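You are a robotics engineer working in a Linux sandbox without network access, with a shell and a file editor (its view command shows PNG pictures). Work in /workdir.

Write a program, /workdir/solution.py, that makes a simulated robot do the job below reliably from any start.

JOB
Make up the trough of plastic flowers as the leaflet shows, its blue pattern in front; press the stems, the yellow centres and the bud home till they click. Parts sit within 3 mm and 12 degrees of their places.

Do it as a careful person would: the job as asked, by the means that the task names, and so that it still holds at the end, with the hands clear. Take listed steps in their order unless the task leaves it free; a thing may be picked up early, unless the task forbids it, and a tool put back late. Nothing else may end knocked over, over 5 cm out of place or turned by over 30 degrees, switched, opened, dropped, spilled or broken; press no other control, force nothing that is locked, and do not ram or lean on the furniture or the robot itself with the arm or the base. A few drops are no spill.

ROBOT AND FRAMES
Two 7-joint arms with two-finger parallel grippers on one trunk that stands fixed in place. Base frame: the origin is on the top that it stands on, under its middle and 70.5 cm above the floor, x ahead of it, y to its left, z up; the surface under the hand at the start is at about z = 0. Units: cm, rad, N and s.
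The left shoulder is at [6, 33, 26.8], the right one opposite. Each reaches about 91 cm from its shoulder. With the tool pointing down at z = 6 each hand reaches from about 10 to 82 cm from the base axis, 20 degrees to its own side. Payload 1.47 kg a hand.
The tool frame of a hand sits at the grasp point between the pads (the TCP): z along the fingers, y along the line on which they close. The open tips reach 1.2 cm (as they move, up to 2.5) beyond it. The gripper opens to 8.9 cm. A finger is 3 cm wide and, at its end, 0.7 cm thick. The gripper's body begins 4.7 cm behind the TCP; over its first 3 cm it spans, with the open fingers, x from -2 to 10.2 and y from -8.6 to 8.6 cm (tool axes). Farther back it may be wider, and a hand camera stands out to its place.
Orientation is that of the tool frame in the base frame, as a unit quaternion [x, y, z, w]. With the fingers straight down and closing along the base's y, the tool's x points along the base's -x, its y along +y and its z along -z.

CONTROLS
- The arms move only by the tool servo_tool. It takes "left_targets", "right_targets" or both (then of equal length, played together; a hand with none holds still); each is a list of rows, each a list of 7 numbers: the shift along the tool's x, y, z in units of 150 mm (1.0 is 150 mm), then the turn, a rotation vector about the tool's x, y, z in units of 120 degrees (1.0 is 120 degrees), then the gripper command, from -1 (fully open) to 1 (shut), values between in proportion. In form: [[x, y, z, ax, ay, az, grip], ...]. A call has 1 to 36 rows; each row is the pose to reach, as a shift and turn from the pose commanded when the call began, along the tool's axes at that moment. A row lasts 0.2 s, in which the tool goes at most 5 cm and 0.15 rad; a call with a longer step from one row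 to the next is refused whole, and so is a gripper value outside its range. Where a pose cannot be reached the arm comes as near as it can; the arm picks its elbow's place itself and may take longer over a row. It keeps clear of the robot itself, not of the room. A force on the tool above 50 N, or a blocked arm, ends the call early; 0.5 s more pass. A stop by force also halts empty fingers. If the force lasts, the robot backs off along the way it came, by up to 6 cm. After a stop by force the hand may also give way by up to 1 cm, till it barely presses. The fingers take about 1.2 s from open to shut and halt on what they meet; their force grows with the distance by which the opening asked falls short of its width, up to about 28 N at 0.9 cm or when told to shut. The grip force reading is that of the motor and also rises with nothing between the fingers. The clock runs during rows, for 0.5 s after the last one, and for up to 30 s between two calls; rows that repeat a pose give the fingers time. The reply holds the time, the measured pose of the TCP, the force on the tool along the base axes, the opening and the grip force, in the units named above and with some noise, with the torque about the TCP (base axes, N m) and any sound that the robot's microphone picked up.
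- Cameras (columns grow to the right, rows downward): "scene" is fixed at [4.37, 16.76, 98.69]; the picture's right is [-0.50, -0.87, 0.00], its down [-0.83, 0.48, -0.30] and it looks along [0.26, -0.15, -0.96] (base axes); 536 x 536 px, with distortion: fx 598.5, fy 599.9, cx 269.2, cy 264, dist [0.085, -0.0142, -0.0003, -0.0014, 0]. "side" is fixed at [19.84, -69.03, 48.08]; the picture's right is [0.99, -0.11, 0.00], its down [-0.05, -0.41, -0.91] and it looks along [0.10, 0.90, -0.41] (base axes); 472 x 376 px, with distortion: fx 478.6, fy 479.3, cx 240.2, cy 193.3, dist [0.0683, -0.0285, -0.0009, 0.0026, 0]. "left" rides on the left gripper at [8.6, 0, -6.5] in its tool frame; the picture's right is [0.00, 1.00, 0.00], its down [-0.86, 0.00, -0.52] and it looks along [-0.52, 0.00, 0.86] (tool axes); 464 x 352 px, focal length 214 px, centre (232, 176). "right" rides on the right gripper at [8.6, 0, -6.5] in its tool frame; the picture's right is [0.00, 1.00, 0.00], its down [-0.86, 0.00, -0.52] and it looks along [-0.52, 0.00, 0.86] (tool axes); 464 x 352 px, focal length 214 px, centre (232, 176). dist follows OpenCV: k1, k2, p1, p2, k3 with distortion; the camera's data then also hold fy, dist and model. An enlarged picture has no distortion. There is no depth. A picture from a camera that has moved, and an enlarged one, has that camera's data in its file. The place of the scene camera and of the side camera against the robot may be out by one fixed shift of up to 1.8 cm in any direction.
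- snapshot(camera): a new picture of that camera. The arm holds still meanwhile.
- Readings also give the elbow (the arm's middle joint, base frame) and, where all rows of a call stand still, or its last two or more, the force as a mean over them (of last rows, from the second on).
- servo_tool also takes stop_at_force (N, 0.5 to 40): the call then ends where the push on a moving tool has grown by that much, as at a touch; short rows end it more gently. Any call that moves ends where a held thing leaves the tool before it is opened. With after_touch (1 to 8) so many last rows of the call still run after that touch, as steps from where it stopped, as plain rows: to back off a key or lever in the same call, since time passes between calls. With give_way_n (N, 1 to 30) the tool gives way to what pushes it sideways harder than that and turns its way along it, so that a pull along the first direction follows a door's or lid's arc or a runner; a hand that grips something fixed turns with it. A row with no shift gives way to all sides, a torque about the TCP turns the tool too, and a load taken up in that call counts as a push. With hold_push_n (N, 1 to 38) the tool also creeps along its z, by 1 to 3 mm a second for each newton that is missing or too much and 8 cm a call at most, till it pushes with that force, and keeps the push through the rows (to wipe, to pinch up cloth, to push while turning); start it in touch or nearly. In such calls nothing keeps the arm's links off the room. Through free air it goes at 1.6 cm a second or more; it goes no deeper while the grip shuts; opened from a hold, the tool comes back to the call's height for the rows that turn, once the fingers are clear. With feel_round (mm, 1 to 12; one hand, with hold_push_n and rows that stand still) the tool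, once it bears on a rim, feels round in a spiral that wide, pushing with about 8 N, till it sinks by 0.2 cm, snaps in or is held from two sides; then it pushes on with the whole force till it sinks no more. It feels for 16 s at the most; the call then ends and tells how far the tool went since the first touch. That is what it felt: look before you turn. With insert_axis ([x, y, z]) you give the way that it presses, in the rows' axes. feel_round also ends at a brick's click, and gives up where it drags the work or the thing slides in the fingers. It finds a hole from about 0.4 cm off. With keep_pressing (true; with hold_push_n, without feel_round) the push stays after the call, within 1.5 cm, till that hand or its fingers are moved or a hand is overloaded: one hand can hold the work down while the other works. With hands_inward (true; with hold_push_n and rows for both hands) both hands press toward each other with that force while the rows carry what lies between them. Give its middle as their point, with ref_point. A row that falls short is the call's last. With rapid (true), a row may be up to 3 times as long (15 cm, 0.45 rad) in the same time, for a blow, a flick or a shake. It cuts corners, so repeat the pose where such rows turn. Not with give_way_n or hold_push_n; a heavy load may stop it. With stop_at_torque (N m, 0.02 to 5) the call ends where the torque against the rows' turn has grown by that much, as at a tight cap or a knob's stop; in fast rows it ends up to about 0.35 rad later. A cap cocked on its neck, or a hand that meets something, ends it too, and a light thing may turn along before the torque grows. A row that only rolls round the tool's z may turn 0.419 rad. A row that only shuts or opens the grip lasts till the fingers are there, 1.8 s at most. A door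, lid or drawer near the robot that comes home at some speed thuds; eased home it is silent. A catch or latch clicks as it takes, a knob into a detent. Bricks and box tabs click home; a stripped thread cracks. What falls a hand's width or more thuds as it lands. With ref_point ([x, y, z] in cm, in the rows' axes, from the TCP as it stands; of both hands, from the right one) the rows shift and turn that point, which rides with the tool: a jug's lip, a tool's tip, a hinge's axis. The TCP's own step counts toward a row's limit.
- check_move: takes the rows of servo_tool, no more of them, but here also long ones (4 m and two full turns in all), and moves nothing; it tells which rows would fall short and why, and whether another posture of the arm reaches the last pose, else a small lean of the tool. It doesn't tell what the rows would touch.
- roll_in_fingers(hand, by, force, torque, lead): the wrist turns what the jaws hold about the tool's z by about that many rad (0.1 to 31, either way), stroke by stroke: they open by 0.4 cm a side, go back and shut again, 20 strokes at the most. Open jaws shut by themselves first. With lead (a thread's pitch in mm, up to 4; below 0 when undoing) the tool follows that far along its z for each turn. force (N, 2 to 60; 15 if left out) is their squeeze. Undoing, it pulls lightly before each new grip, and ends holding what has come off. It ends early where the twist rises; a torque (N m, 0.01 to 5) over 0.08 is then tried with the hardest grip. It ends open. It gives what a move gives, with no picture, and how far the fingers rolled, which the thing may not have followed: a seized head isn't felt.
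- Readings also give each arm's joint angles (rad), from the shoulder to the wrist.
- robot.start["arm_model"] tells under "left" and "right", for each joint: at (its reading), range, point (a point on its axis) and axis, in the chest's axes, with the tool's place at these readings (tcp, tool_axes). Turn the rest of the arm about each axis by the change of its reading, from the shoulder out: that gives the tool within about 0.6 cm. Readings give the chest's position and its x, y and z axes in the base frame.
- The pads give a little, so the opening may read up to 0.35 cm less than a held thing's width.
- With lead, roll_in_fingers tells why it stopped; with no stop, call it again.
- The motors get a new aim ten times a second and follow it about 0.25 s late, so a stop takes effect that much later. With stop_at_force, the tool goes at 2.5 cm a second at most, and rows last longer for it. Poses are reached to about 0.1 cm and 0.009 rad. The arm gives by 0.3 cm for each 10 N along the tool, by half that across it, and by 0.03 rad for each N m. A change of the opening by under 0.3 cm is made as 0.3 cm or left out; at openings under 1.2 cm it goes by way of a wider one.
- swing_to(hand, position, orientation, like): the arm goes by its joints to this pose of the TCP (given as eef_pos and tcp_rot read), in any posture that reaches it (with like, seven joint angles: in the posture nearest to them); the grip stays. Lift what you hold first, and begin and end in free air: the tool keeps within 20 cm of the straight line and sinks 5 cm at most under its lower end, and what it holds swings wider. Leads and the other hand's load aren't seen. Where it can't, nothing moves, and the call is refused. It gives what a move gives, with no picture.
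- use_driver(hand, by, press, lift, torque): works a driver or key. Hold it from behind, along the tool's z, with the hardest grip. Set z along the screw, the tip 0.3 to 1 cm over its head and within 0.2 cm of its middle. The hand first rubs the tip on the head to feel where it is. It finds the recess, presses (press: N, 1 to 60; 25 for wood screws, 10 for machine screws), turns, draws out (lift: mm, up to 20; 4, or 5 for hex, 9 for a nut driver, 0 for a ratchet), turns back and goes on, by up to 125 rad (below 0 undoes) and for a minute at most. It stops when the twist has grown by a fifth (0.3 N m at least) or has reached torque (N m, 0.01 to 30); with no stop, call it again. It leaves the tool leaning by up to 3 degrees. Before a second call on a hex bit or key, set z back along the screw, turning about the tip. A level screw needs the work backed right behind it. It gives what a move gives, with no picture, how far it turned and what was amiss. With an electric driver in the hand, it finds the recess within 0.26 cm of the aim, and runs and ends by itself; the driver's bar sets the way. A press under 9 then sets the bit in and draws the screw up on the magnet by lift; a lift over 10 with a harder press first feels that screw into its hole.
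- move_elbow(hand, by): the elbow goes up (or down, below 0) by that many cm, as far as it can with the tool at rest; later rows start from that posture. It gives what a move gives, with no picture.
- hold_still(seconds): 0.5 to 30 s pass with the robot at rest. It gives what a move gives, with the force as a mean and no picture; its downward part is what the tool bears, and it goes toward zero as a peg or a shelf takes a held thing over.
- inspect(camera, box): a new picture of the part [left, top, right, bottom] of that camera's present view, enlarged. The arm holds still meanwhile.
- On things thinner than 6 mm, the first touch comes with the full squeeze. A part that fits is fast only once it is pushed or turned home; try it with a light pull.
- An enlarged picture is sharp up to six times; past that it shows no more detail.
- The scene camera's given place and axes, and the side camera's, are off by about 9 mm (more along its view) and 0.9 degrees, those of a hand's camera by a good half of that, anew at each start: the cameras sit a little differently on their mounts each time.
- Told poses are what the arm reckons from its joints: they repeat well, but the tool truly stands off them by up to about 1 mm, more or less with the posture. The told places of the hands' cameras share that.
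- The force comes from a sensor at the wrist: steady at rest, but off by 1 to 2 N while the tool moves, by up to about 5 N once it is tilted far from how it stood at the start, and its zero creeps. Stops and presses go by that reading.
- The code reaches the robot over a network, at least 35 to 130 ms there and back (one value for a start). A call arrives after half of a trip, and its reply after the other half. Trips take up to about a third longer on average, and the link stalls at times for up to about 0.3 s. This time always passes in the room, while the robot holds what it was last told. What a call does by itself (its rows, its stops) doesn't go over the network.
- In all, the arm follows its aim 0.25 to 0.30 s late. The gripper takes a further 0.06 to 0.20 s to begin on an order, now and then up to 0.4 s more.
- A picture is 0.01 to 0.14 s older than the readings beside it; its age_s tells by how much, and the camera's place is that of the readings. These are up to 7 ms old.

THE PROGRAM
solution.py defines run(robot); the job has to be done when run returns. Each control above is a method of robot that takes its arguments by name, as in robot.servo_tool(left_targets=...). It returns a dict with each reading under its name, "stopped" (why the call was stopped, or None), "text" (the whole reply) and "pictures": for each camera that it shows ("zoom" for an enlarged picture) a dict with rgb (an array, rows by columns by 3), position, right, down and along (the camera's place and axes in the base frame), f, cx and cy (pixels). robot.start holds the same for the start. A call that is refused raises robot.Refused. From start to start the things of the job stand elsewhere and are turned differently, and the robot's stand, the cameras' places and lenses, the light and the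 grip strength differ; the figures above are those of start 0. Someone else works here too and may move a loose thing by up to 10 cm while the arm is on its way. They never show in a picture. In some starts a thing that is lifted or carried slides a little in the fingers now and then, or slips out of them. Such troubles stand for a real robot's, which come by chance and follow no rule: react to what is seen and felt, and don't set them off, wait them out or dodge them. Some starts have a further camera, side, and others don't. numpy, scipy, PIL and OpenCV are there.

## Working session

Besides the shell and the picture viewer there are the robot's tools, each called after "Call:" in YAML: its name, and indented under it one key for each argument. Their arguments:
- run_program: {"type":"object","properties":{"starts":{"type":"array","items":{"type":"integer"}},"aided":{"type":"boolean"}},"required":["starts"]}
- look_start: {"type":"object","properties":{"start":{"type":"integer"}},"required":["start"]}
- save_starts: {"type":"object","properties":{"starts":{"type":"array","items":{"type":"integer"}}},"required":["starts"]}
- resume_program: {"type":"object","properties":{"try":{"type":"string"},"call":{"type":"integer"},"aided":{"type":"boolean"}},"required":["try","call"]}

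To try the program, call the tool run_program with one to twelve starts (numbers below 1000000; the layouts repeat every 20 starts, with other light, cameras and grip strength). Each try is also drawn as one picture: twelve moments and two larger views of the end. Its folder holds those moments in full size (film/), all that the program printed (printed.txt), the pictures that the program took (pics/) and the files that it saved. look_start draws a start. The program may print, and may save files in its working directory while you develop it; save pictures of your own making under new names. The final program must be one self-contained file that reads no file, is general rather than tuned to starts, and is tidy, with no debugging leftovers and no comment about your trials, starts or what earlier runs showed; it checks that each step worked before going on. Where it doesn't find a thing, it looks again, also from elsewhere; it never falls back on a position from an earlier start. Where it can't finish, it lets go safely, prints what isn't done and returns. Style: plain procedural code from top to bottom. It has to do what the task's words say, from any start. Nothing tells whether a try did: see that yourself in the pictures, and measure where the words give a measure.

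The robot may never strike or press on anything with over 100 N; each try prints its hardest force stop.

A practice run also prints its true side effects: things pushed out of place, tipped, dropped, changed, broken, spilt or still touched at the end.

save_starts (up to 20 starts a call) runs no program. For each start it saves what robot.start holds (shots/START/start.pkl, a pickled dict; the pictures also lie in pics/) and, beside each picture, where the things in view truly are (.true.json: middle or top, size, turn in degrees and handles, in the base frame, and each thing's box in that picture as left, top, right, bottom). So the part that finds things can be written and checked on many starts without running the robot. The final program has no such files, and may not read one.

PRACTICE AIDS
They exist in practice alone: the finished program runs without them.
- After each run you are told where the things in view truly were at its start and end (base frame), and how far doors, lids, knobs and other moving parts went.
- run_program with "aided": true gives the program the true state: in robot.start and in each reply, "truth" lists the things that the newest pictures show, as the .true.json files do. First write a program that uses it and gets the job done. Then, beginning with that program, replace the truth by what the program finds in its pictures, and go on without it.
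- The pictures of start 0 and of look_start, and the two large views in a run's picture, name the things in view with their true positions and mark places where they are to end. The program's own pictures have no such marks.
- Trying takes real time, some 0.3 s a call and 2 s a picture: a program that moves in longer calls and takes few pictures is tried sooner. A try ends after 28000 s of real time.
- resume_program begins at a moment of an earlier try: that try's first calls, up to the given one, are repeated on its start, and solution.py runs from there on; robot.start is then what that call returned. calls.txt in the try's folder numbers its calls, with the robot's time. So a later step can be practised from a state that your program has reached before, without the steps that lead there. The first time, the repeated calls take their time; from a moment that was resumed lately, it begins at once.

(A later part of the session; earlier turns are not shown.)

View /workdir/dev/m0.png

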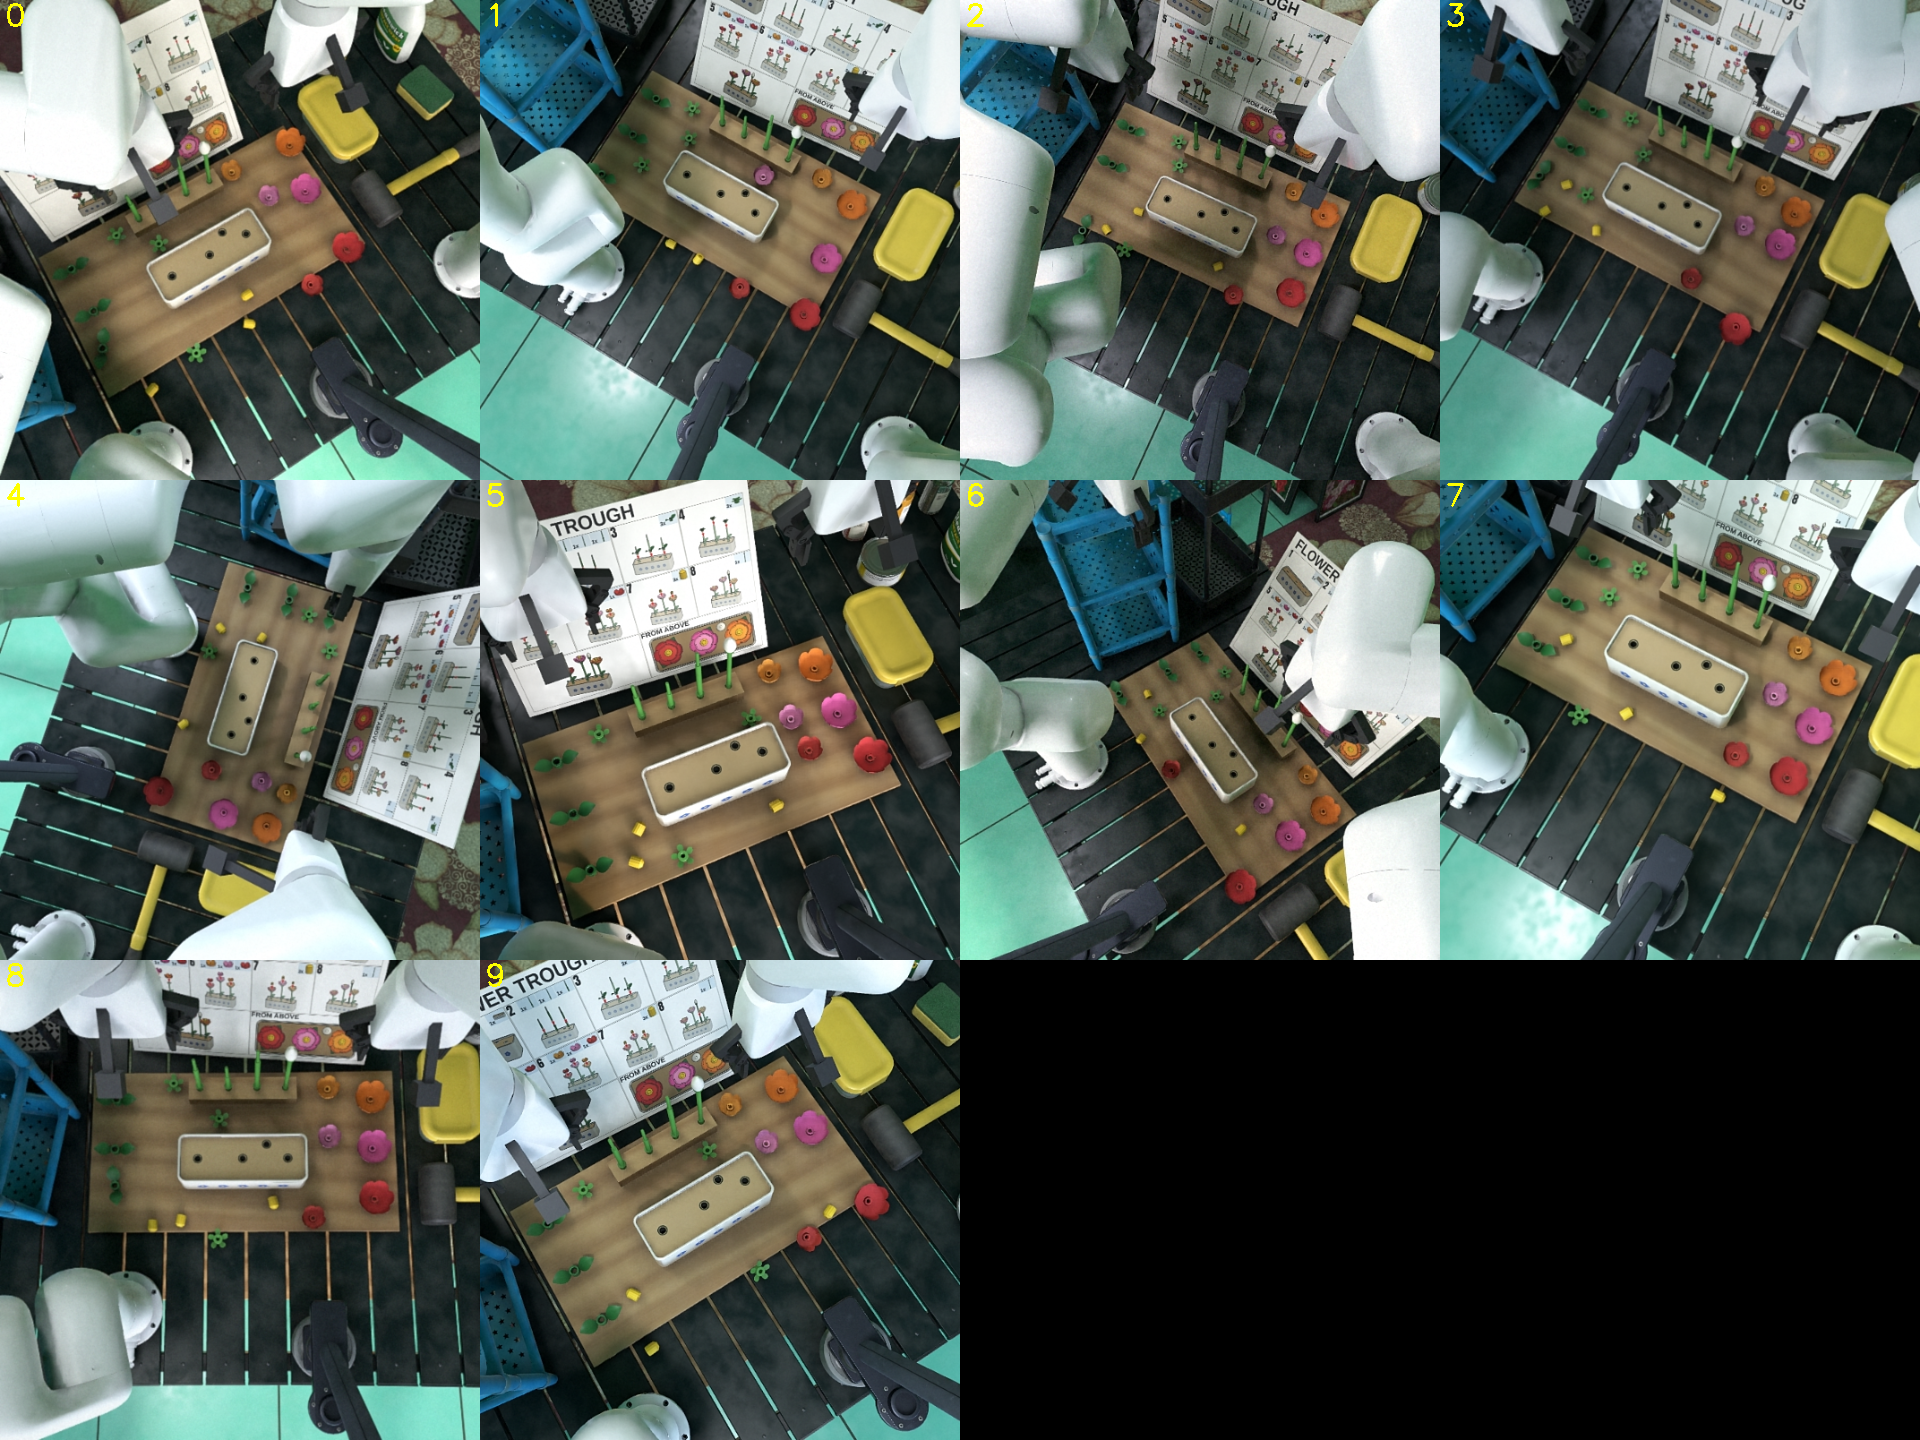

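View /workdir/dev/m1.png

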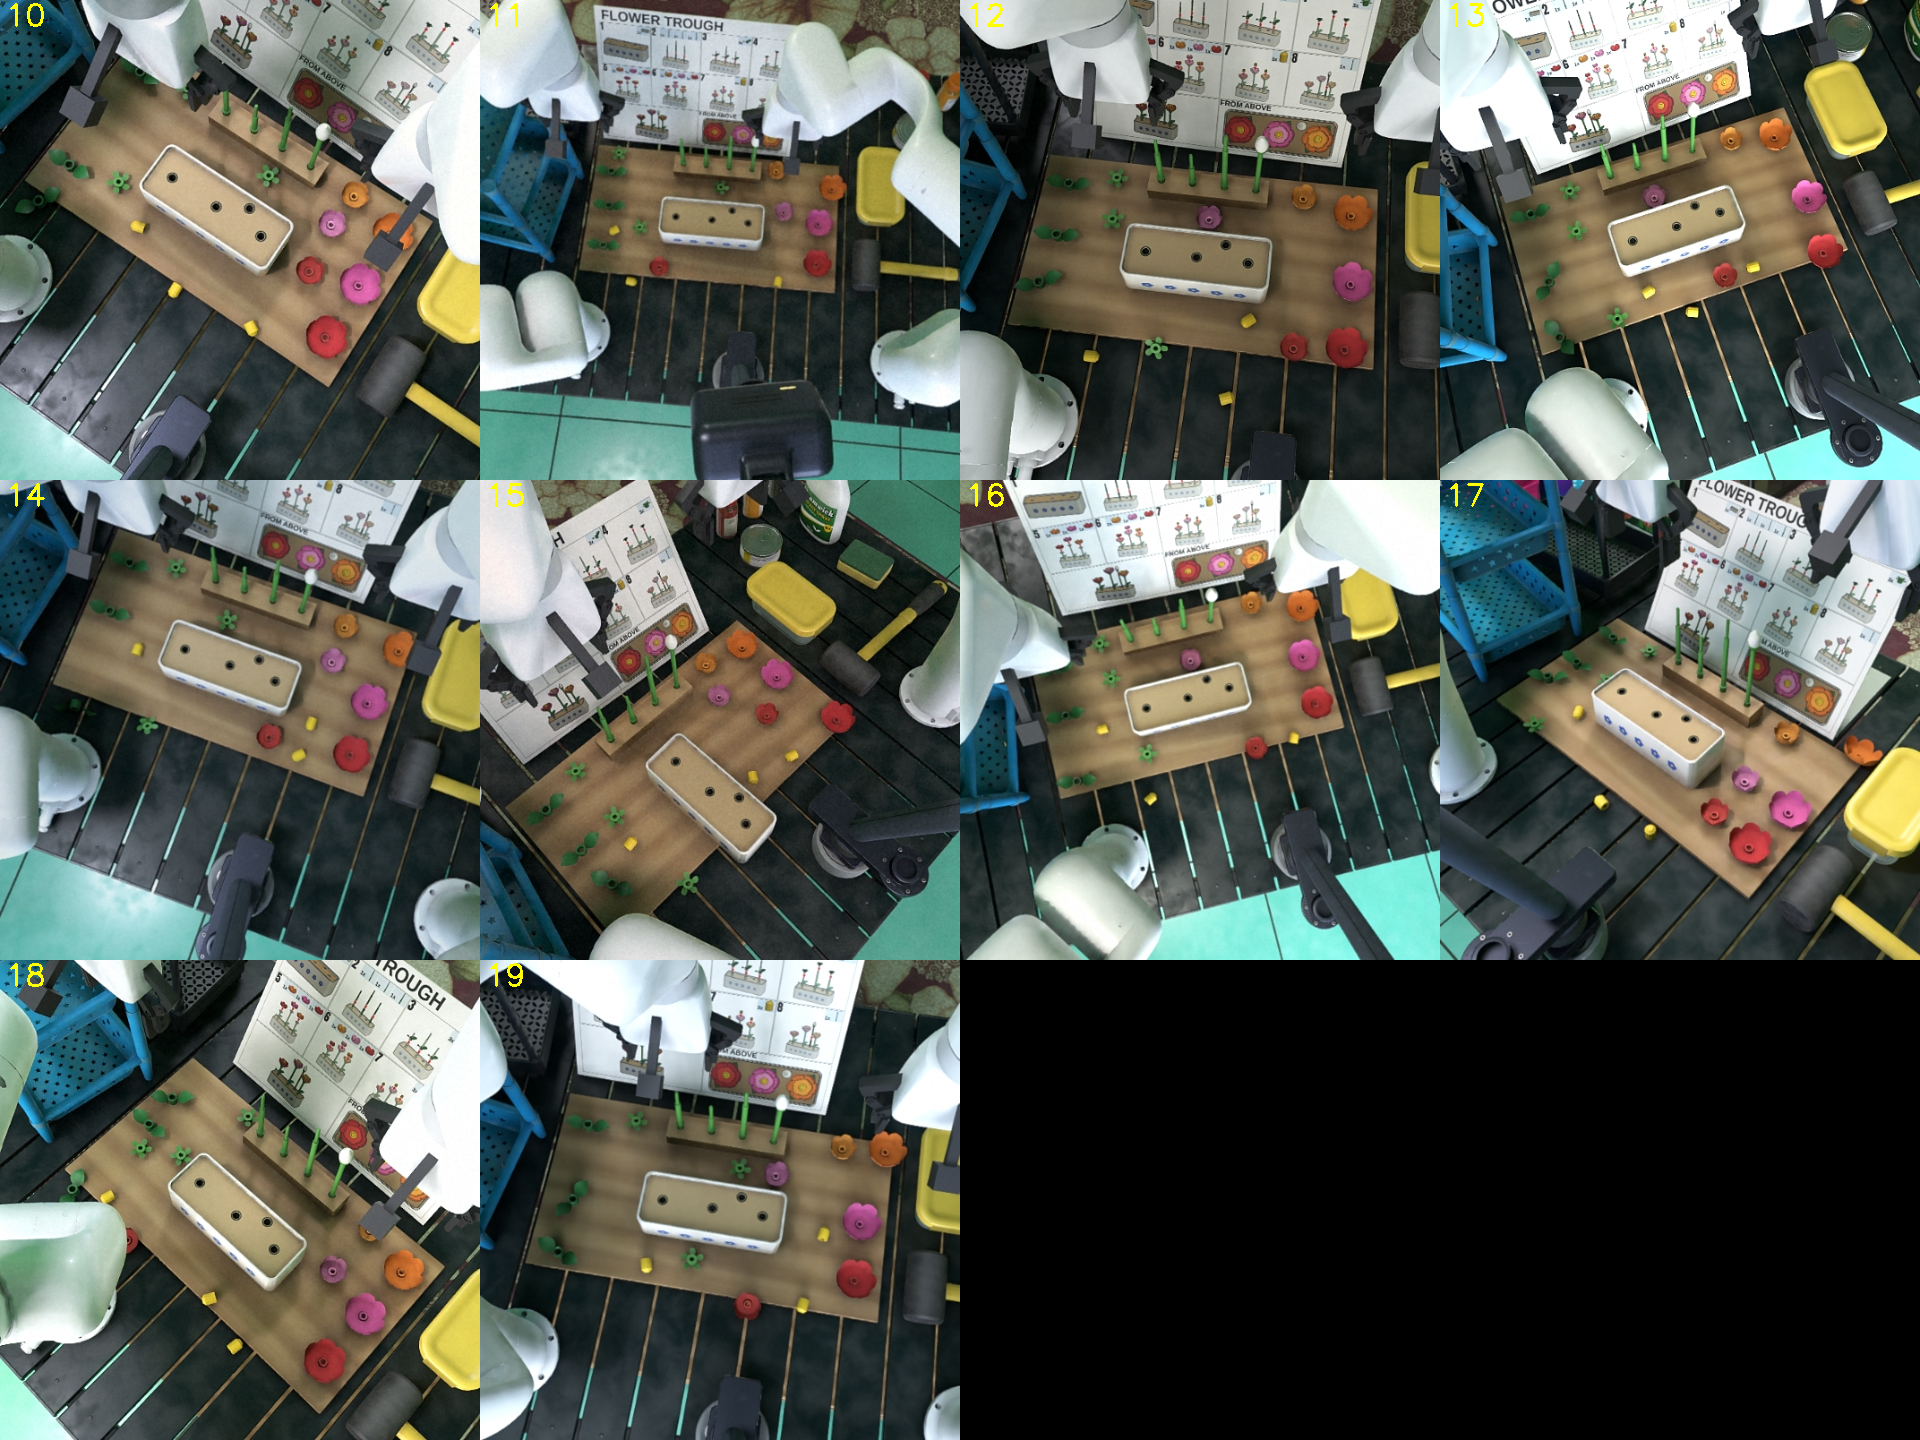

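```bash
cd /workdir; cat > dev/tr.py <<'E'
import json,glob
for i in range(20):
    d={}
    for f in glob.glob(f'shots/{i}/pics/*.true.json'):
        for t in json.load(open(f))['things']:
            d[(t['name'],tuple(t['centre']))]=t
    tr=[t for t in d.values() if 'trough' in t['name']][0]
    print('==',i,len(d))
    print('; '.join(f"{t['name'].replace(' petal cup','').replace('flower ','')} {t['centre']} y{t['yaw']:.0f}"+(f" T{t['tilt']}" if t['tilt'] else '') for k,t in sorted(d.items())))
E
python3 dev/tr.py
```

```text
== 0 16
green calyx [17.7, 18.4, 0.6] y-109; green calyx [38.6, 14.6, 1.4] y44; green calyx [44.1, 20.6, 1.4] y-63; large orange [43.4, -17.5, 2.0] y9; large pink [33.5, -14.8, 2.0] y-90; large red [19.7, -15.1, 2.0] y63; leaf pair [26.8, 32.0, 1.7] y-34; leaf pair [33.5, 30.5, 1.7] y-90; leaf pair [42.5, 30.5, 1.7] y-90; long green stem [44.0, 5.5, 9.7] y0; short green stem [44.0, 10.5, 6.7] y0; small orange [44.3, -4.6, 1.8] y23; small pink [36.1, -8.1, 1.8] y-5; small red [17.5, -5.8, 1.1] y-162 T16; white trough [30.5, 8.0, 4.2] y-90; yellow centre [16.3, 27.9, 0.8] y-163 T90
== 1 16
green calyx [29.0, 35.6, 1.4] y-172; green calyx [38.6, 30.3, 1.4] y-101; green calyx [44.5, 33.0, 1.4] y-90; large orange [42.5, -4.8, 2.0] y-90; large pink [30.5, -5.4, 2.0] y-4; large red [19.1, -7.0, 2.0] y88; leaf pair [23.2, 41.5, 1.7] y87; leaf pair [33.5, 40.5, 1.7] y-90; leaf pair [42.5, 40.5, 1.7] y-90; long green stem [44.0, 15.5, 9.7] y0; short green stem [44.0, 20.5, 6.7] y0; small orange [44.5, 2.8, 1.8] y-90; small pink [39.2, 13.2, 1.8] y83; small red [17.5, 6.2, 1.1] y43 T16; white trough [30.5, 18.0, 4.2] y-90; yellow centre [16.8, 36.7, 0.8] y-177 T90
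== 2 16
green calyx [18.2, 29.9, 0.6] y165; green calyx [39.5, 27.5, 1.4] y81; green calyx [44.4, 30.0, 1.4] y-5; large orange [42.5, -4.8, 2.0] y-90; large pink [33.5, -4.8, 2.0] y-90; large red [24.5, -4.8, 2.0] y-90; leaf pair [18.1, 39.7, 0.9] y-178 T6; leaf pair [33.5, 40.5, 1.7] y-90; leaf pair [42.5, 40.5, 1.7] y-90; long green stem [44.0, 15.5, 9.7] y0; short green stem [44.0, 20.5, 6.7] y0; small orange [44.5, 2.8, 1.8] y-90; small pink [34.2, 2.5, 1.8] y11; small red [19.2, 5.5, 1.8] y-123; white trough [30.5, 18.0, 4.2] y-90; yellow centre [23.3, 10.7, 1.6] y-134 T90
== 3 16
green calyx [26.5, 28.0, 1.4] y-90; green calyx [39.1, 22.1, 1.4] y100; green calyx [44.5, 28.0, 1.4] y-90; large orange [42.5, -9.8, 2.0] y-90; large pink [35.3, -9.9, 2.0] y-93; large red [17.5, -9.5, 1.3] y40 T18; leaf pair [25.6, 37.8, 1.7] y-4; leaf pair [33.5, 35.5, 1.7] y-90; leaf pair [42.5, 35.5, 1.7] y-90; long green stem [44.0, 10.5, 9.7] y0; short green stem [44.0, 15.5, 6.7] y0; small orange [44.5, -2.2, 1.8] y-90; small pink [35.5, -2.2, 1.8] y-90; small red [21.6, 2.1, 1.8] y-70; white trough [30.5, 13.0, 4.2] y-90; yellow centre [26.6, 32.3, 1.6] y-134 T90
== 4 16
green calyx [15.9, 30.6, 1.4] y174; green calyx [33.2, 43.9, 1.4] y87; green calyx [39.5, 38.0, 1.4] y-90; large orange [37.5, 0.2, 2.0] y-90; large pink [28.5, 0.2, 2.0] y-90; large red [14.9, 0.6, 2.0] y5; leaf pair [19.5, 45.5, 1.7] y-90; leaf pair [28.5, 45.5, 1.7] y-90; leaf pair [37.5, 45.5, 1.7] y-90; long green stem [39.0, 20.5, 9.7] y0; short green stem [39.0, 25.5, 6.7] y0; small orange [39.5, 7.8, 1.8] y-90; small pink [33.9, 8.5, 1.8] y-76; small red [23.6, 7.6, 1.8] y-130; white trough [25.5, 23.0, 4.2] y-90; yellow centre [16.8, 35.8, 1.6] y-124 T90
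== 5 16
green calyx [16.3, 17.1, 1.4] y-73; green calyx [32.9, -1.0, 1.4] y104; green calyx [39.5, 23.0, 1.4] y-90; large orange [37.5, -14.8, 2.0] y-90; large pink [28.5, -14.8, 2.0] y-90; large red [19.7, -16.3, 2.0] y-69; leaf pair [19.5, 30.5, 1.7] y-90; leaf pair [28.5, 30.5, 1.7] y-90; leaf pair [37.5, 30.5, 1.7] y-90; long green stem [39.0, 5.5, 9.7] y0; short green stem [39.0, 10.5, 6.7] y0; small orange [39.5, -7.2, 1.8] y-90; small pink [30.5, -7.2, 1.8] y-90; small red [24.5, -7.7, 1.8] y77; white trough [25.5, 8.0, 4.2] y-90; yellow centre [22.7, 21.9, 1.6] y-145 T87
== 6 16
green calyx [26.5, 33.0, 1.4] y-90; green calyx [39.2, 28.9, 1.4] y26; green calyx [44.5, 33.0, 1.4] y-90; large orange [42.5, -4.8, 2.0] y-90; large pink [33.5, -4.8, 2.0] y-90; large red [20.0, -6.8, 2.0] y-77; leaf pair [21.0, 41.6, 1.7] y83; leaf pair [33.5, 40.5, 1.7] y-90; leaf pair [42.5, 40.5, 1.7] y-90; long green stem [44.0, 15.5, 9.7] y0; short green stem [44.0, 20.5, 6.7] y0; small orange [44.5, 2.8, 1.8] y-90; small pink [33.0, 3.1, 1.8] y-94; small red [21.3, 19.7, 1.8] y151; white trough [30.5, 18.0, 4.2] y-90; yellow centre [26.5, 38.1, 1.6] y169 T90
== 7 16
green calyx [17.8, 23.6, 0.6] y-107; green calyx [37.8, 29.7, 1.4] y-6; green calyx [44.5, 28.0, 1.4] y-90; large orange [42.5, -9.8, 2.0] y-90; large pink [33.5, -9.8, 2.0] y-90; large red [24.5, -9.8, 2.0] y-90; leaf pair [24.5, 35.5, 1.7] y-90; leaf pair [33.5, 35.5, 1.7] y-90; leaf pair [42.5, 35.5, 1.7] y-90; long green stem [44.0, 10.5, 9.7] y0; short green stem [44.0, 15.5, 6.7] y0; small orange [44.5, -2.2, 1.8] y-90; small pink [35.5, -2.2, 1.8] y-90; small red [23.8, -1.2, 1.8] y-85; white trough [30.5, 13.0, 4.2] y-90; yellow centre [27.9, 31.9, 1.6] y-133 T90
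== 8 16
green calyx [17.7, 17.4, 0.6] y-71; green calyx [39.0, 17.2, 1.4] y-137; green calyx [45.6, 25.4, 1.4] y71; large orange [42.5, -9.8, 2.0] y-90; large pink [33.5, -9.8, 2.0] y-90; large red [24.5, -9.8, 2.0] y-90; leaf pair [27.0, 35.3, 1.7] y9; leaf pair [33.5, 35.5, 1.7] y-90; leaf pair [42.5, 35.5, 1.7] y-90; long green stem [44.0, 10.5, 9.7] y0; short green stem [44.0, 15.5, 6.7] y0; small orange [44.5, -2.2, 1.8] y-90; small pink [35.5, -2.2, 1.8] y-90; small red [21.2, 0.9, 1.8] y167; white trough [30.5, 13.0, 4.2] y-90; yellow centre [23.9, 7.7, 1.6] y95 T87
== 9 16
green calyx [18.1, 5.5, 0.9] y120 T35; green calyx [39.6, 2.0, 1.4] y56; green calyx [44.5, 23.0, 1.4] y-90; large orange [42.5, -14.8, 2.0] y-90; large pink [33.5, -14.8, 2.0] y-90; large red [18.0, -16.1, 1.5] y36 T23; leaf pair [24.5, 30.5, 1.7] y-90; leaf pair [33.5, 30.5, 1.7] y-90; leaf pair [42.5, 30.5, 1.7] y-90; long green stem [44.0, 5.5, 9.7] y0; short green stem [44.0, 10.5, 6.7] y0; small orange [44.5, -5.6, 1.8] y-13; small pink [35.5, -7.2, 1.8] y-90; small red [18.3, -4.0, 1.5] y-65 T33; white trough [30.5, 8.0, 4.2] y-90; yellow centre [25.4, 24.5, 1.6] y122 T90
== 10 16
green calyx [26.5, 28.0, 1.4] y-90; green calyx [39.9, 10.1, 1.4] y124; green calyx [44.5, 28.0, 1.4] y-90; large orange [42.5, -9.8, 2.0] y-90; large pink [33.5, -9.8, 2.0] y-90; large red [24.5, -9.8, 2.0] y-90; leaf pair [17.7, 36.2, 0.9] y-29 T1; leaf pair [24.5, 35.5, 1.7] y-90; leaf pair [42.5, 35.5, 1.7] y-90; long green stem [44.0, 10.5, 9.7] y0; short green stem [44.0, 15.5, 6.7] y0; small orange [44.5, -2.2, 1.8] y-90; small pink [38.9, -1.7, 1.8] y-168; small red [31.2, -2.8, 1.8] y-47; white trough [30.5, 13.0, 4.2] y-90; yellow centre [18.0, 11.9, 0.8] y92 T90
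== 11 16
green calyx [29.2, 23.4, 1.4] y-120; green calyx [40.0, 6.9, 1.4] y-93; green calyx [46.0, 30.1, 1.4] y-66; large orange [41.9, -17.4, 2.0] y-86; large pink [33.5, -14.8, 2.0] y-90; large red [24.5, -14.8, 2.0] y-90; leaf pair [24.5, 30.5, 1.7] y-90; leaf pair [33.5, 30.5, 1.7] y-90; leaf pair [41.4, 31.1, 1.7] y90; long green stem [44.0, 5.5, 9.7] y0; short green stem [44.0, 10.5, 6.7] y0; small orange [45.0, -5.0, 1.8] y55; small pink [35.5, -7.2, 1.8] y-90; small red [20.8, 18.2, 1.8] y77; white trough [30.5, 8.0, 4.2] y-90; yellow centre [20.1, -6.9, 1.6] y-100 T90
== 12 16
green calyx [18.2, 17.5, 0.9] y-155 T38; green calyx [37.2, 27.4, 1.4] y-139; green calyx [44.5, 28.0, 1.4] y-90; large orange [42.5, -9.8, 2.0] y-90; large pink [31.1, -10.2, 2.0] y117; large red [21.1, -9.7, 2.0] y-22; leaf pair [25.6, 36.5, 1.7] y-67; leaf pair [33.5, 35.5, 1.7] y-90; leaf pair [42.5, 35.5, 1.7] y-90; long green stem [44.0, 10.5, 9.7] y0; short green stem [44.0, 15.5, 6.7] y0; small orange [44.5, -2.2, 1.8] y-90; small pink [39.1, 12.3, 1.8] y-103; small red [20.3, -2.4, 1.8] y89; white trough [30.5, 13.0, 4.2] y-90; yellow centre [23.5, 4.6, 1.6] y-140 T90
== 13 16
green calyx [20.3, 26.8, 1.4] y56; green calyx [37.0, 29.0, 1.4] y42; green calyx [44.5, 28.0, 1.4] y-90; large orange [42.5, -9.8, 2.0] y-90; large pink [29.5, -10.8, 2.0] y-123; large red [19.6, -9.5, 2.0] y-105; leaf pair [20.5, 36.4, 1.7] y-156; leaf pair [30.0, 35.7, 1.7] y139; leaf pair [42.5, 35.5, 1.7] y-90; long green stem [44.0, 10.5, 9.7] y0; short green stem [44.0, 15.5, 6.7] y0; small orange [44.5, -2.2, 1.8] y-90; small pink [38.5, 14.4, 1.8] y-166; small red [21.2, 7.7, 1.8] y-175; white trough [30.5, 13.0, 4.2] y-90; yellow centre [23.0, 20.6, 1.6] y-175 T87
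== 14 16
green calyx [18.0, 23.0, 1.0] y-169 T49; green calyx [38.8, 16.7, 1.4] y164; green calyx [44.5, 28.0, 1.4] y-90; large orange [43.6, -11.9, 2.0] y-122; large pink [33.5, -9.8, 2.0] y-90; large red [24.5, -9.8, 2.0] y-90; leaf pair [16.8, 35.0, 1.0] y-80 T76; leaf pair [33.5, 35.5, 1.7] y-90; leaf pair [42.5, 35.5, 1.7] y-90; long green stem [44.0, 10.5, 9.7] y0; short green stem [44.0, 15.5, 6.7] y0; small orange [44.5, -2.2, 1.8] y-90; small pink [38.1, -2.1, 1.8] y149; small red [22.7, 3.5, 1.8] y177; white trough [30.5, 13.0, 4.2] y-90; yellow centre [21.5, -2.0, 1.6] y-133 T90
== 15 16
green calyx [13.1, 22.0, 0.6] y38; green calyx [28.9, 23.4, 1.4] y-173; green calyx [39.5, 23.0, 1.4] y-90; large orange [37.5, -14.8, 2.0] y-90; large pink [28.5, -14.8, 2.0] y-90; large red [15.1, -16.0, 2.0] y87; leaf pair [21.1, 30.3, 1.7] y22; leaf pair [28.5, 30.5, 1.7] y-90; leaf pair [37.5, 30.5, 1.7] y-90; long green stem [39.0, 5.5, 9.7] y0; short green stem [39.0, 10.5, 6.7] y0; small orange [39.5, -7.2, 1.8] y-90; small pink [32.9, -4.2, 1.8] y12; small red [24.4, -7.7, 1.8] y142; white trough [19.9, 10.7, 4.2] y-177; yellow centre [23.9, 24.3, 1.6] y-171 T90
== 16 16
green calyx [23.0, 22.7, 1.4] y112; green calyx [38.2, 26.0, 1.4] y110; green calyx [45.2, 26.5, 1.4] y35; large orange [42.7, -11.9, 2.0] y-41; large pink [33.5, -9.8, 2.0] y-90; large red [24.5, -9.8, 2.0] y-90; leaf pair [21.3, 36.1, 1.7] y82; leaf pair [33.5, 35.5, 1.7] y-90; leaf pair [42.5, 35.5, 1.7] y-90; long green stem [44.0, 10.5, 9.7] y0; short green stem [44.0, 15.5, 6.7] y0; small orange [45.7, -2.9, 1.8] y-173; small pink [38.0, 10.8, 1.8] y93; small red [19.2, 3.1, 1.8] y106; white trough [30.5, 13.0, 4.2] y-90; yellow centre [19.4, -4.3, 1.6] y81 T85
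== 17 16
green calyx [19.3, 29.8, 1.4] y62; green calyx [34.1, 28.4, 1.4] y153; green calyx [44.5, 28.0, 1.4] y-90; large orange [49.2, -13.0, 1.5] y5 T21; large pink [32.7, -10.7, 2.0] y11; large red [24.5, -9.8, 2.0] y-90; leaf pair [27.8, 36.6, 1.7] y125; leaf pair [33.5, 35.5, 1.7] y-90; leaf pair [42.5, 35.5, 1.7] y-90; long green stem [44.0, 10.5, 9.7] y0; short green stem [44.0, 15.5, 6.7] y0; small orange [44.5, -2.2, 1.8] y-90; small pink [32.9, -2.7, 1.8] y-33; small red [25.4, -2.9, 1.8] y106; white trough [30.5, 13.0, 4.2] y-90; yellow centre [25.6, 26.4, 1.6] y121 T90
== 18 16
green calyx [29.6, 43.4, 1.4] y90; green calyx [33.2, 37.8, 1.4] y133; green calyx [45.7, 34.8, 1.4] y77; large orange [42.5, 0.2, 2.0] y-90; large pink [33.5, 0.2, 2.0] y-90; large red [24.5, 0.2, 2.0] y-90; leaf pair [17.5, 46.2, 0.9] y25; leaf pair [33.5, 45.5, 1.7] y-90; leaf pair [39.6, 46.3, 1.7] y132; long green stem [44.0, 20.5, 9.7] y0; short green stem [44.0, 25.5, 6.7] y0; small orange [44.5, 7.8, 1.8] y-90; small pink [35.5, 7.8, 1.8] y-90; small red [17.5, 33.9, 1.1] y-148 T18; white trough [30.5, 23.0, 4.2] y-90; yellow centre [20.2, 41.1, 1.6] y-106 T90
== 19 16
green calyx [23.5, 10.0, 1.4] y5; green calyx [39.3, 5.1, 1.4] y-94; green calyx [44.5, 23.0, 1.4] y-90; large orange [46.1, -17.6, 2.0] y87; large pink [33.5, -14.8, 2.0] y-90; large red [24.5, -14.8, 2.0] y-90; leaf pair [21.3, 30.2, 1.7] y-113; leaf pair [29.8, 30.0, 1.7] y-28; leaf pair [42.5, 30.5, 1.7] y-90; long green stem [44.0, 5.5, 9.7] y0; short green stem [44.0, 10.5, 6.7] y0; small orange [45.5, -10.7, 1.8] y-164; small pink [39.1, -0.8, 1.8] y-166; small red [18.1, 0.6, 1.4] y-143 T28; white trough [30.5, 8.0, 4.2] y-90; yellow centre [19.4, -7.6, 1.6] y-102 T90
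```

```bash
cd /workdir; cat > solution.py <<'E'
import numpy as np
def run(robot):
    s=robot.start
    print(s.get('truth'))
    print([a for a in dir(robot) if not a.startswith('_')])
    r=robot.inspect(camera='side',box=[330,70,472,300])
    r=robot.inspect(camera='left',box=[110,150,350,330])
    r=robot.inspect(camera='left',box=[120,150,220,230])
    r=robot.inspect(camera='left',box=[200,150,320,230])
    print(r['text'])
    print({k:(v if k!='rgb' else v.shape) for k,v in r['pictures']['zoom'].items()})
    print(r.get('truth'))
E
```

```text
(no output)
```

Call:
run_program:
  starts: [0]
  aided: true

```text
start 0: the program ran to its end; ended at 1 s after 4 calls; force stops 0; side effects: none; picture: runs/003_start0/film.png
truly, at the start (base frame, cm): white flower trough middle [30.5, 8.0, 4.2], turned -90.0 degrees; leaf pair middle [26.8, 32.0, 1.7], turned -34.0 degrees; green calyx middle [17.7, 18.4, 0.6], turned -109.0 degrees; large red petal cup middle [19.7, -15.1, 2.0], turned 63.0 degrees; small red petal cup middle [17.5, -5.8, 1.1], turned -162.0 degrees; leaf pair middle [33.5, 30.5, 1.7], turned -90.0 degrees; green calyx middle [38.6, 14.6, 1.4], turned 44.0 degrees; large pink petal cup middle [33.5, -14.8, 2.0], turned -90.0 degrees; small pink petal cup middle [36.1, -8.1, 1.8], turned -5.0 degrees; leaf pair middle [42.5, 30.5, 1.7], turned -90.0 degrees; green calyx middle [44.1, 20.6, 1.4], turned -63.0 degrees; large orange petal cup middle [43.4, -17.5, 2.0], turned 9.0 degrees; small orange petal cup middle [44.3, -4.6, 1.8], turned 23.0 degrees; short green stem middle [44.0, 10.5, 6.7], turned 0.0 degrees; yellow flower centre middle [16.3, 27.9, 0.8], turned -163.0 degrees; long green stem middle [44.0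, 5.5, 9.7], turned 0.0 degrees
truly, at the end (base frame, cm): white flower trough middle [30.5, 8.0, 4.2], turned -90.0 degrees; leaf pair middle [26.8, 32.0, 1.7], turned -34.0 degrees; green calyx middle [17.7, 18.4, 0.6], turned -109.0 degrees; large red petal cup middle [19.7, -15.1, 2.0], turned 63.0 degrees; small red petal cup middle [17.5, -5.8, 1.1], turned -162.0 degrees; leaf pair middle [33.5, 30.5, 1.7], turned -90.0 degrees; green calyx middle [38.6, 14.6, 1.4], turned 44.0 degrees; large pink petal cup middle [33.5, -14.8, 2.0], turned -90.0 degrees; small pink petal cup middle [36.1, -8.1, 1.8], turned -5.0 degrees; leaf pair middle [42.5, 30.5, 1.7], turned -90.0 degrees; green calyx middle [44.1, 20.6, 1.4], turned -63.0 degrees; large orange petal cup middle [43.4, -17.5, 2.0], turned 9.0 degrees; small orange petal cup middle [44.3, -4.6, 1.8], turned 23.0 degrees; short green stem middle [44.0, 10.5, 6.7], turned 0.0 degrees; yellow flower centre middle [16.3, 27.9, 0.8], turned -163.0 degrees; long green stem middle [44.0, 5.5, 9.7], turned 0.0 degrees
p_z': [0.8, 18.6]}]
['Refused', 'start']
3.87 times; it has an f, cx and cy of its own
{'position': array([28.28, 12.96, 42.16]), 'right': array([-2.0e-04,  1.0e+00, -1.5e-03]), 'down': array([0.855 , 0.001 , 0.5187]), 'along': array([ 0.5187, -0.0012, -0.855 ]), 'f': 825.4, 'cx': 123.7, 'cy': 121.9, 'age_s': 0.038, 'rgb': (352, 464, 3)}
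[{'name': 'white flower trough', 'centre': [30.5, 8.0, 4.2], 'size': [21.5, 8.2, 6.8], 'yaw': -90.0, 'tilt': 0, 'foot_top_z': [0.8, 7.6]}, {'name': 'leaf pair', 'centre': [26.8, 32.0, 1.7], 'size': [7.2, 2.3, 1.7], 'yaw': -34.0, 'tilt': 0, 'foot_top_z': [0.8, 2.5]}, {'name': 'green calyx', 'centre': [17.7, 18.4, 0.6], 'size': [3.1, 3.1, 1.2], 'yaw': -109.0, 'tilt': 0, 'foot_top_z': [0.0, 1.2]}, {'name': 'large red petal cup', 'centre': [19.7, -15.1, 2.0], 'size': [6.0, 5.7, 2.3], 'yaw': 63.0, 'tilt': 0, 'foot_top_z': [0.8, 3.1]}, {'name': 'small red petal cup', 'centre': [17.5, -5.8, 1.1], 'size': [4.1, 3.9, 1.9], 'yaw': -162.0, 'tilt': 16, 'foot_top_z': [-0.5, 2.7]}, {'name': 'leaf pair', 'centre': [33.5, 30.5, 1.7], 'size': [7.2, 2.3, 1.7], 'yaw': -90.0, 'tilt': 0, 'foot_top_z': [0.8, 2.5]}, {'name': 'green calyx', 'centre': [38.6, 14.6, 1.4], 'size': [3.1, 3.1, 1.2], 'yaw': 44.0, 'tilt': 0, 'foot_top_z': [0.8, 2.0]}, {'name': 'large pink petal cup', 'centre': [33.5, -14.8, 2.0], 'size': [6.0, 5.7, 2.3], 'yaw': -90.0, 'tilt': 0, 'foot_top_z': [0.8, 3.1]}, {'name': 'small pink petal cup', 'centre': [36.1, -8.1, 1.8], 'size': [4.1, 3.9, 1.9], 'yaw': -5.0, 'tilt': 0, 'foot_top_z': [0.8, 2.7]}, {'name': 'leaf pair', 'centre': [42.5, 30.5, 1.7], 'size': [7.2, 2.3, 1.7], 'yaw': -90.0, 'tilt': 0, 'foot_top_z': [0.8, 2.5]}, {'name': 'green calyx', 'centre': [44.1, 20.6, 1.4], 'size': [3.1, 3.1, 1.2], 'yaw': -63.0, 'tilt': 0, 'foot_top_z': [0.8, 2.0]}, {'name': 'large orange petal cup', 'centre': [43.4, -17.5, 2.0], 'size': [6.0, 5.7, 2.3], 'yaw': 9.0, 'tilt': 0, 'foot_top_z': [0.8, 3.1]}, {'name': 'small orange petal cup', 'centre': [44.3, -4.6, 1.8], 'size': [4.1, 3.9, 1.9], 'yaw': 23.0, 'tilt': 0, 'foot_top_z': [0.8, 2.7]}, {'name': 'short green stem', 'centre': [44.0, 10.5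, 6.7], 'size': [1.4, 1.4, 11.8], 'yaw': 0.0, 'tilt': 0, 'foot_top_z': [0.8, 12.6]}, {'name': 'yellow flower centre', 'centre': [16.3, 27.9, 0.8], 'size': [1.6, 1.6, 2.0], 'yaw': -163.0, 'tilt': 90, 'foot_top_z': [-0.3, 1.9]}, {'name': 'long green stem', 'centre': [44.0, 5.5, 9.7], 'size': [1.4, 1.4, 17.8], 'yaw': 0.0, 'tilt': 0, 'foot_top_z': [0.8, 18.6]}]
```

```bash
cd /workdir; ls -R runs/003_start0; cat runs/003_start0/calls.txt; cut -c1-300 runs/003_start0/printed.txt
```

```text
runs/003_start0:
calls.txt
film
film.png
pics
printed.txt
solution.py

runs/003_start0/film:
00_0s.png
01_0s.png
02_0s.png
03_0s.png
04_0s.png
05_0s.png
06_1s.png
07_1s.png
08_1s.png
09_1s.png
10_1s.png
11_1s.png

runs/003_start0/pics:
000_left.json
000_left.png
000_right.json
000_right.png
000_scene.json
000_scene.png
000_side.json
000_side.png
001_zoom.json
001_zoom.png
002_zoom.json
002_zoom.png
003_zoom.json
003_zoom.png
004_zoom.json
004_zoom.png
1 0.1 s inspect
2 0.2 s inspect
3 0.4 s inspect
4 0.5 s inspect
[{'name': 'white flower trough', 'centre': [30.5, 8.0, 4.2], 'size': [21.5, 8.2, 6.8], 'yaw': -90.0, 'tilt': 0, 'foot_top_z': [0.8, 7.6]}, {'name': 'leaf pair', 'centre': [26.8, 32.0, 1.7], 'size': [7.2, 2.3, 1.7], 'yaw': -34.0, 'tilt': 0, 'foot_top_z': [0.8, 2.5]}, {'name': 'green calyx', 'centre':
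['Refused', 'start']
3.87 times; it has an f, cx and cy of its own
{'position': array([28.28, 12.96, 42.16]), 'right': array([-2.0e-04,  1.0e+00, -1.5e-03]), 'down': array([0.855 , 0.001 , 0.5187]), 'along': array([ 0.5187, -0.0012, -0.855 ]), 'f': 825.4, 'cx': 123.7, 'cy': 121.9, 'age_s': 0.038, 'rgb': (352, 464, 3)}
[{'name': 'white flower trough', 'centre': [30.5, 8.0, 4.2], 'size': [21.5, 8.2, 6.8], 'yaw': -90.0, 'tilt': 0, 'foot_top_z': [0.8, 7.6]}, {'name': 'leaf pair', 'centre': [26.8, 32.0, 1.7], 'size': [7.2, 2.3, 1.7], 'yaw': -34.0, 'tilt': 0, 'foot_top_z': [0.8, 2.5]}, {'name': 'green calyx', 'centre':
```

View /workdir/runs/003_start0/pics/002_zoom.png

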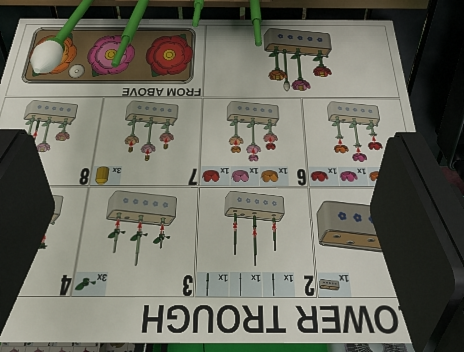

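View /workdir/runs/003_start0/film.png

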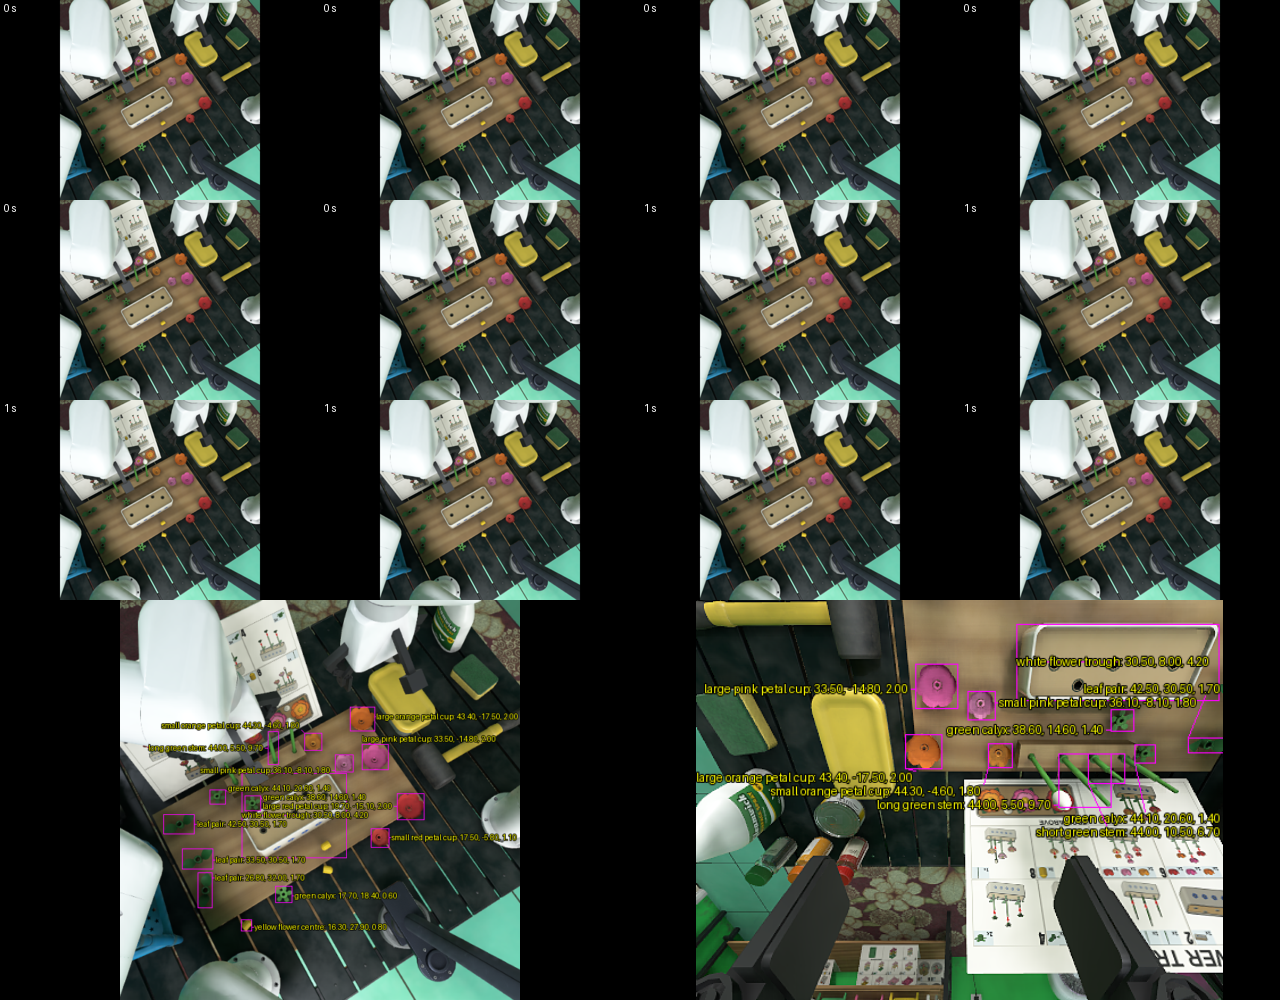

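```bash
cd /workdir; cat > dev/base.py <<'E'
import numpy as np, cv2, time, pickle
from scipy.spatial.transform import Rotation as Rot

S = {}
def note(r):
    S['r'] = r
    return r
def pose(hand):
    r = S['r']
    return np.array(r[hand+'_eef_pos'], float), Rot.from_quat(r[hand+'_tcp_rot']).as_matrix()
def down(yaw=0., lean=0.):
    R0 = np.diag([-1., 1., -1.])
    return Rot.from_euler('z', yaw).as_matrix() @ R0 @ Rot.from_euler('y', lean).as_matrix()
def gcmd(gap):
    return float(np.clip(1-2*gap/8.9, -1, 1))
def move(hand, p=None, R=None, gap=None, step=4.0, hold=1, **kw):
    p0, R0 = pose(hand)
    p = p0 if p is None else np.array(p, float)
    R = R0 if R is None else R
    if gap is not None: S['g'+hand] = gcmd(gap)
    d = R0.T @ (p-p0); w = Rot.from_matrix(R0.T @ R).as_rotvec()
    n = max(1, int(np.ceil(max(np.linalg.norm(d)/step, np.linalg.norm(w)/0.14))))
    rows = [list(d*k/n/15)+list(w*k/n/np.radians(120))+[S['g'+hand]] for k in range(1, n+1)]
    rows += [rows[-1]]*hold
    return note(S['robot'].servo_tool(**{hand+'_targets': rows}, **kw))
def init(robot):
    S['robot'] = robot; note(robot.start)
    for h in ('left', 'right'): S['g'+h] = gcmd(robot.start[h+'_finger_gap'])
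def proj(pic, P):
    d = np.asarray(P, float)-pic['position']
    z = d @ pic['along']
    return np.stack([pic['cx']+pic['f']*(d @ pic['right'])/z, pic['cy']+pic['f']*(d @ pic['down'])/z], -1)
def cam(hand):
    p, R = pose(hand)
    s, c = 0.5184, 0.8551
    return dict(position=p+R@[8.6, 0, -6.5], right=R@[0, 1, 0], down=R@[-c, 0, -s], along=R@[-s, 0, c], f=213.5, cx=232, cy=176)
def zoom(hand, P, half):
    c = cam(hand); u = proj(c, P); z = (np.array(P)-c['position'])@c['along']
    h = c['f']*half/z; w = h*464/352
    box = [int(max(0, u[0]-w)), int(max(0, u[1]-h)), int(min(464, u[0]+w)), int(min(352, u[1]+h))]
    return note(S['robot'].inspect(camera=hand, box=box))['pictures']['zoom']
E
cat > dev/t1.py <<'E'
def run(robot):
    init(robot)
    t=time.time()
    r=move('right',[30,-25,36]); print(r['text'],list(r['pictures']),time.time()-t)
    r=move('left',[42,8,36]); print(r['text'])
    r=robot.snapshot(camera='left'); print(time.time()-t)
    for y in (80,130,180,230):
        for x in (90,160,230,300):
            robot.inspect(camera='left',box=[x,y,x+90,y+68])
    print(time.time()-t)
E
cat dev/base.py dev/t1.py > solution.py
```

```text
(no output)
```

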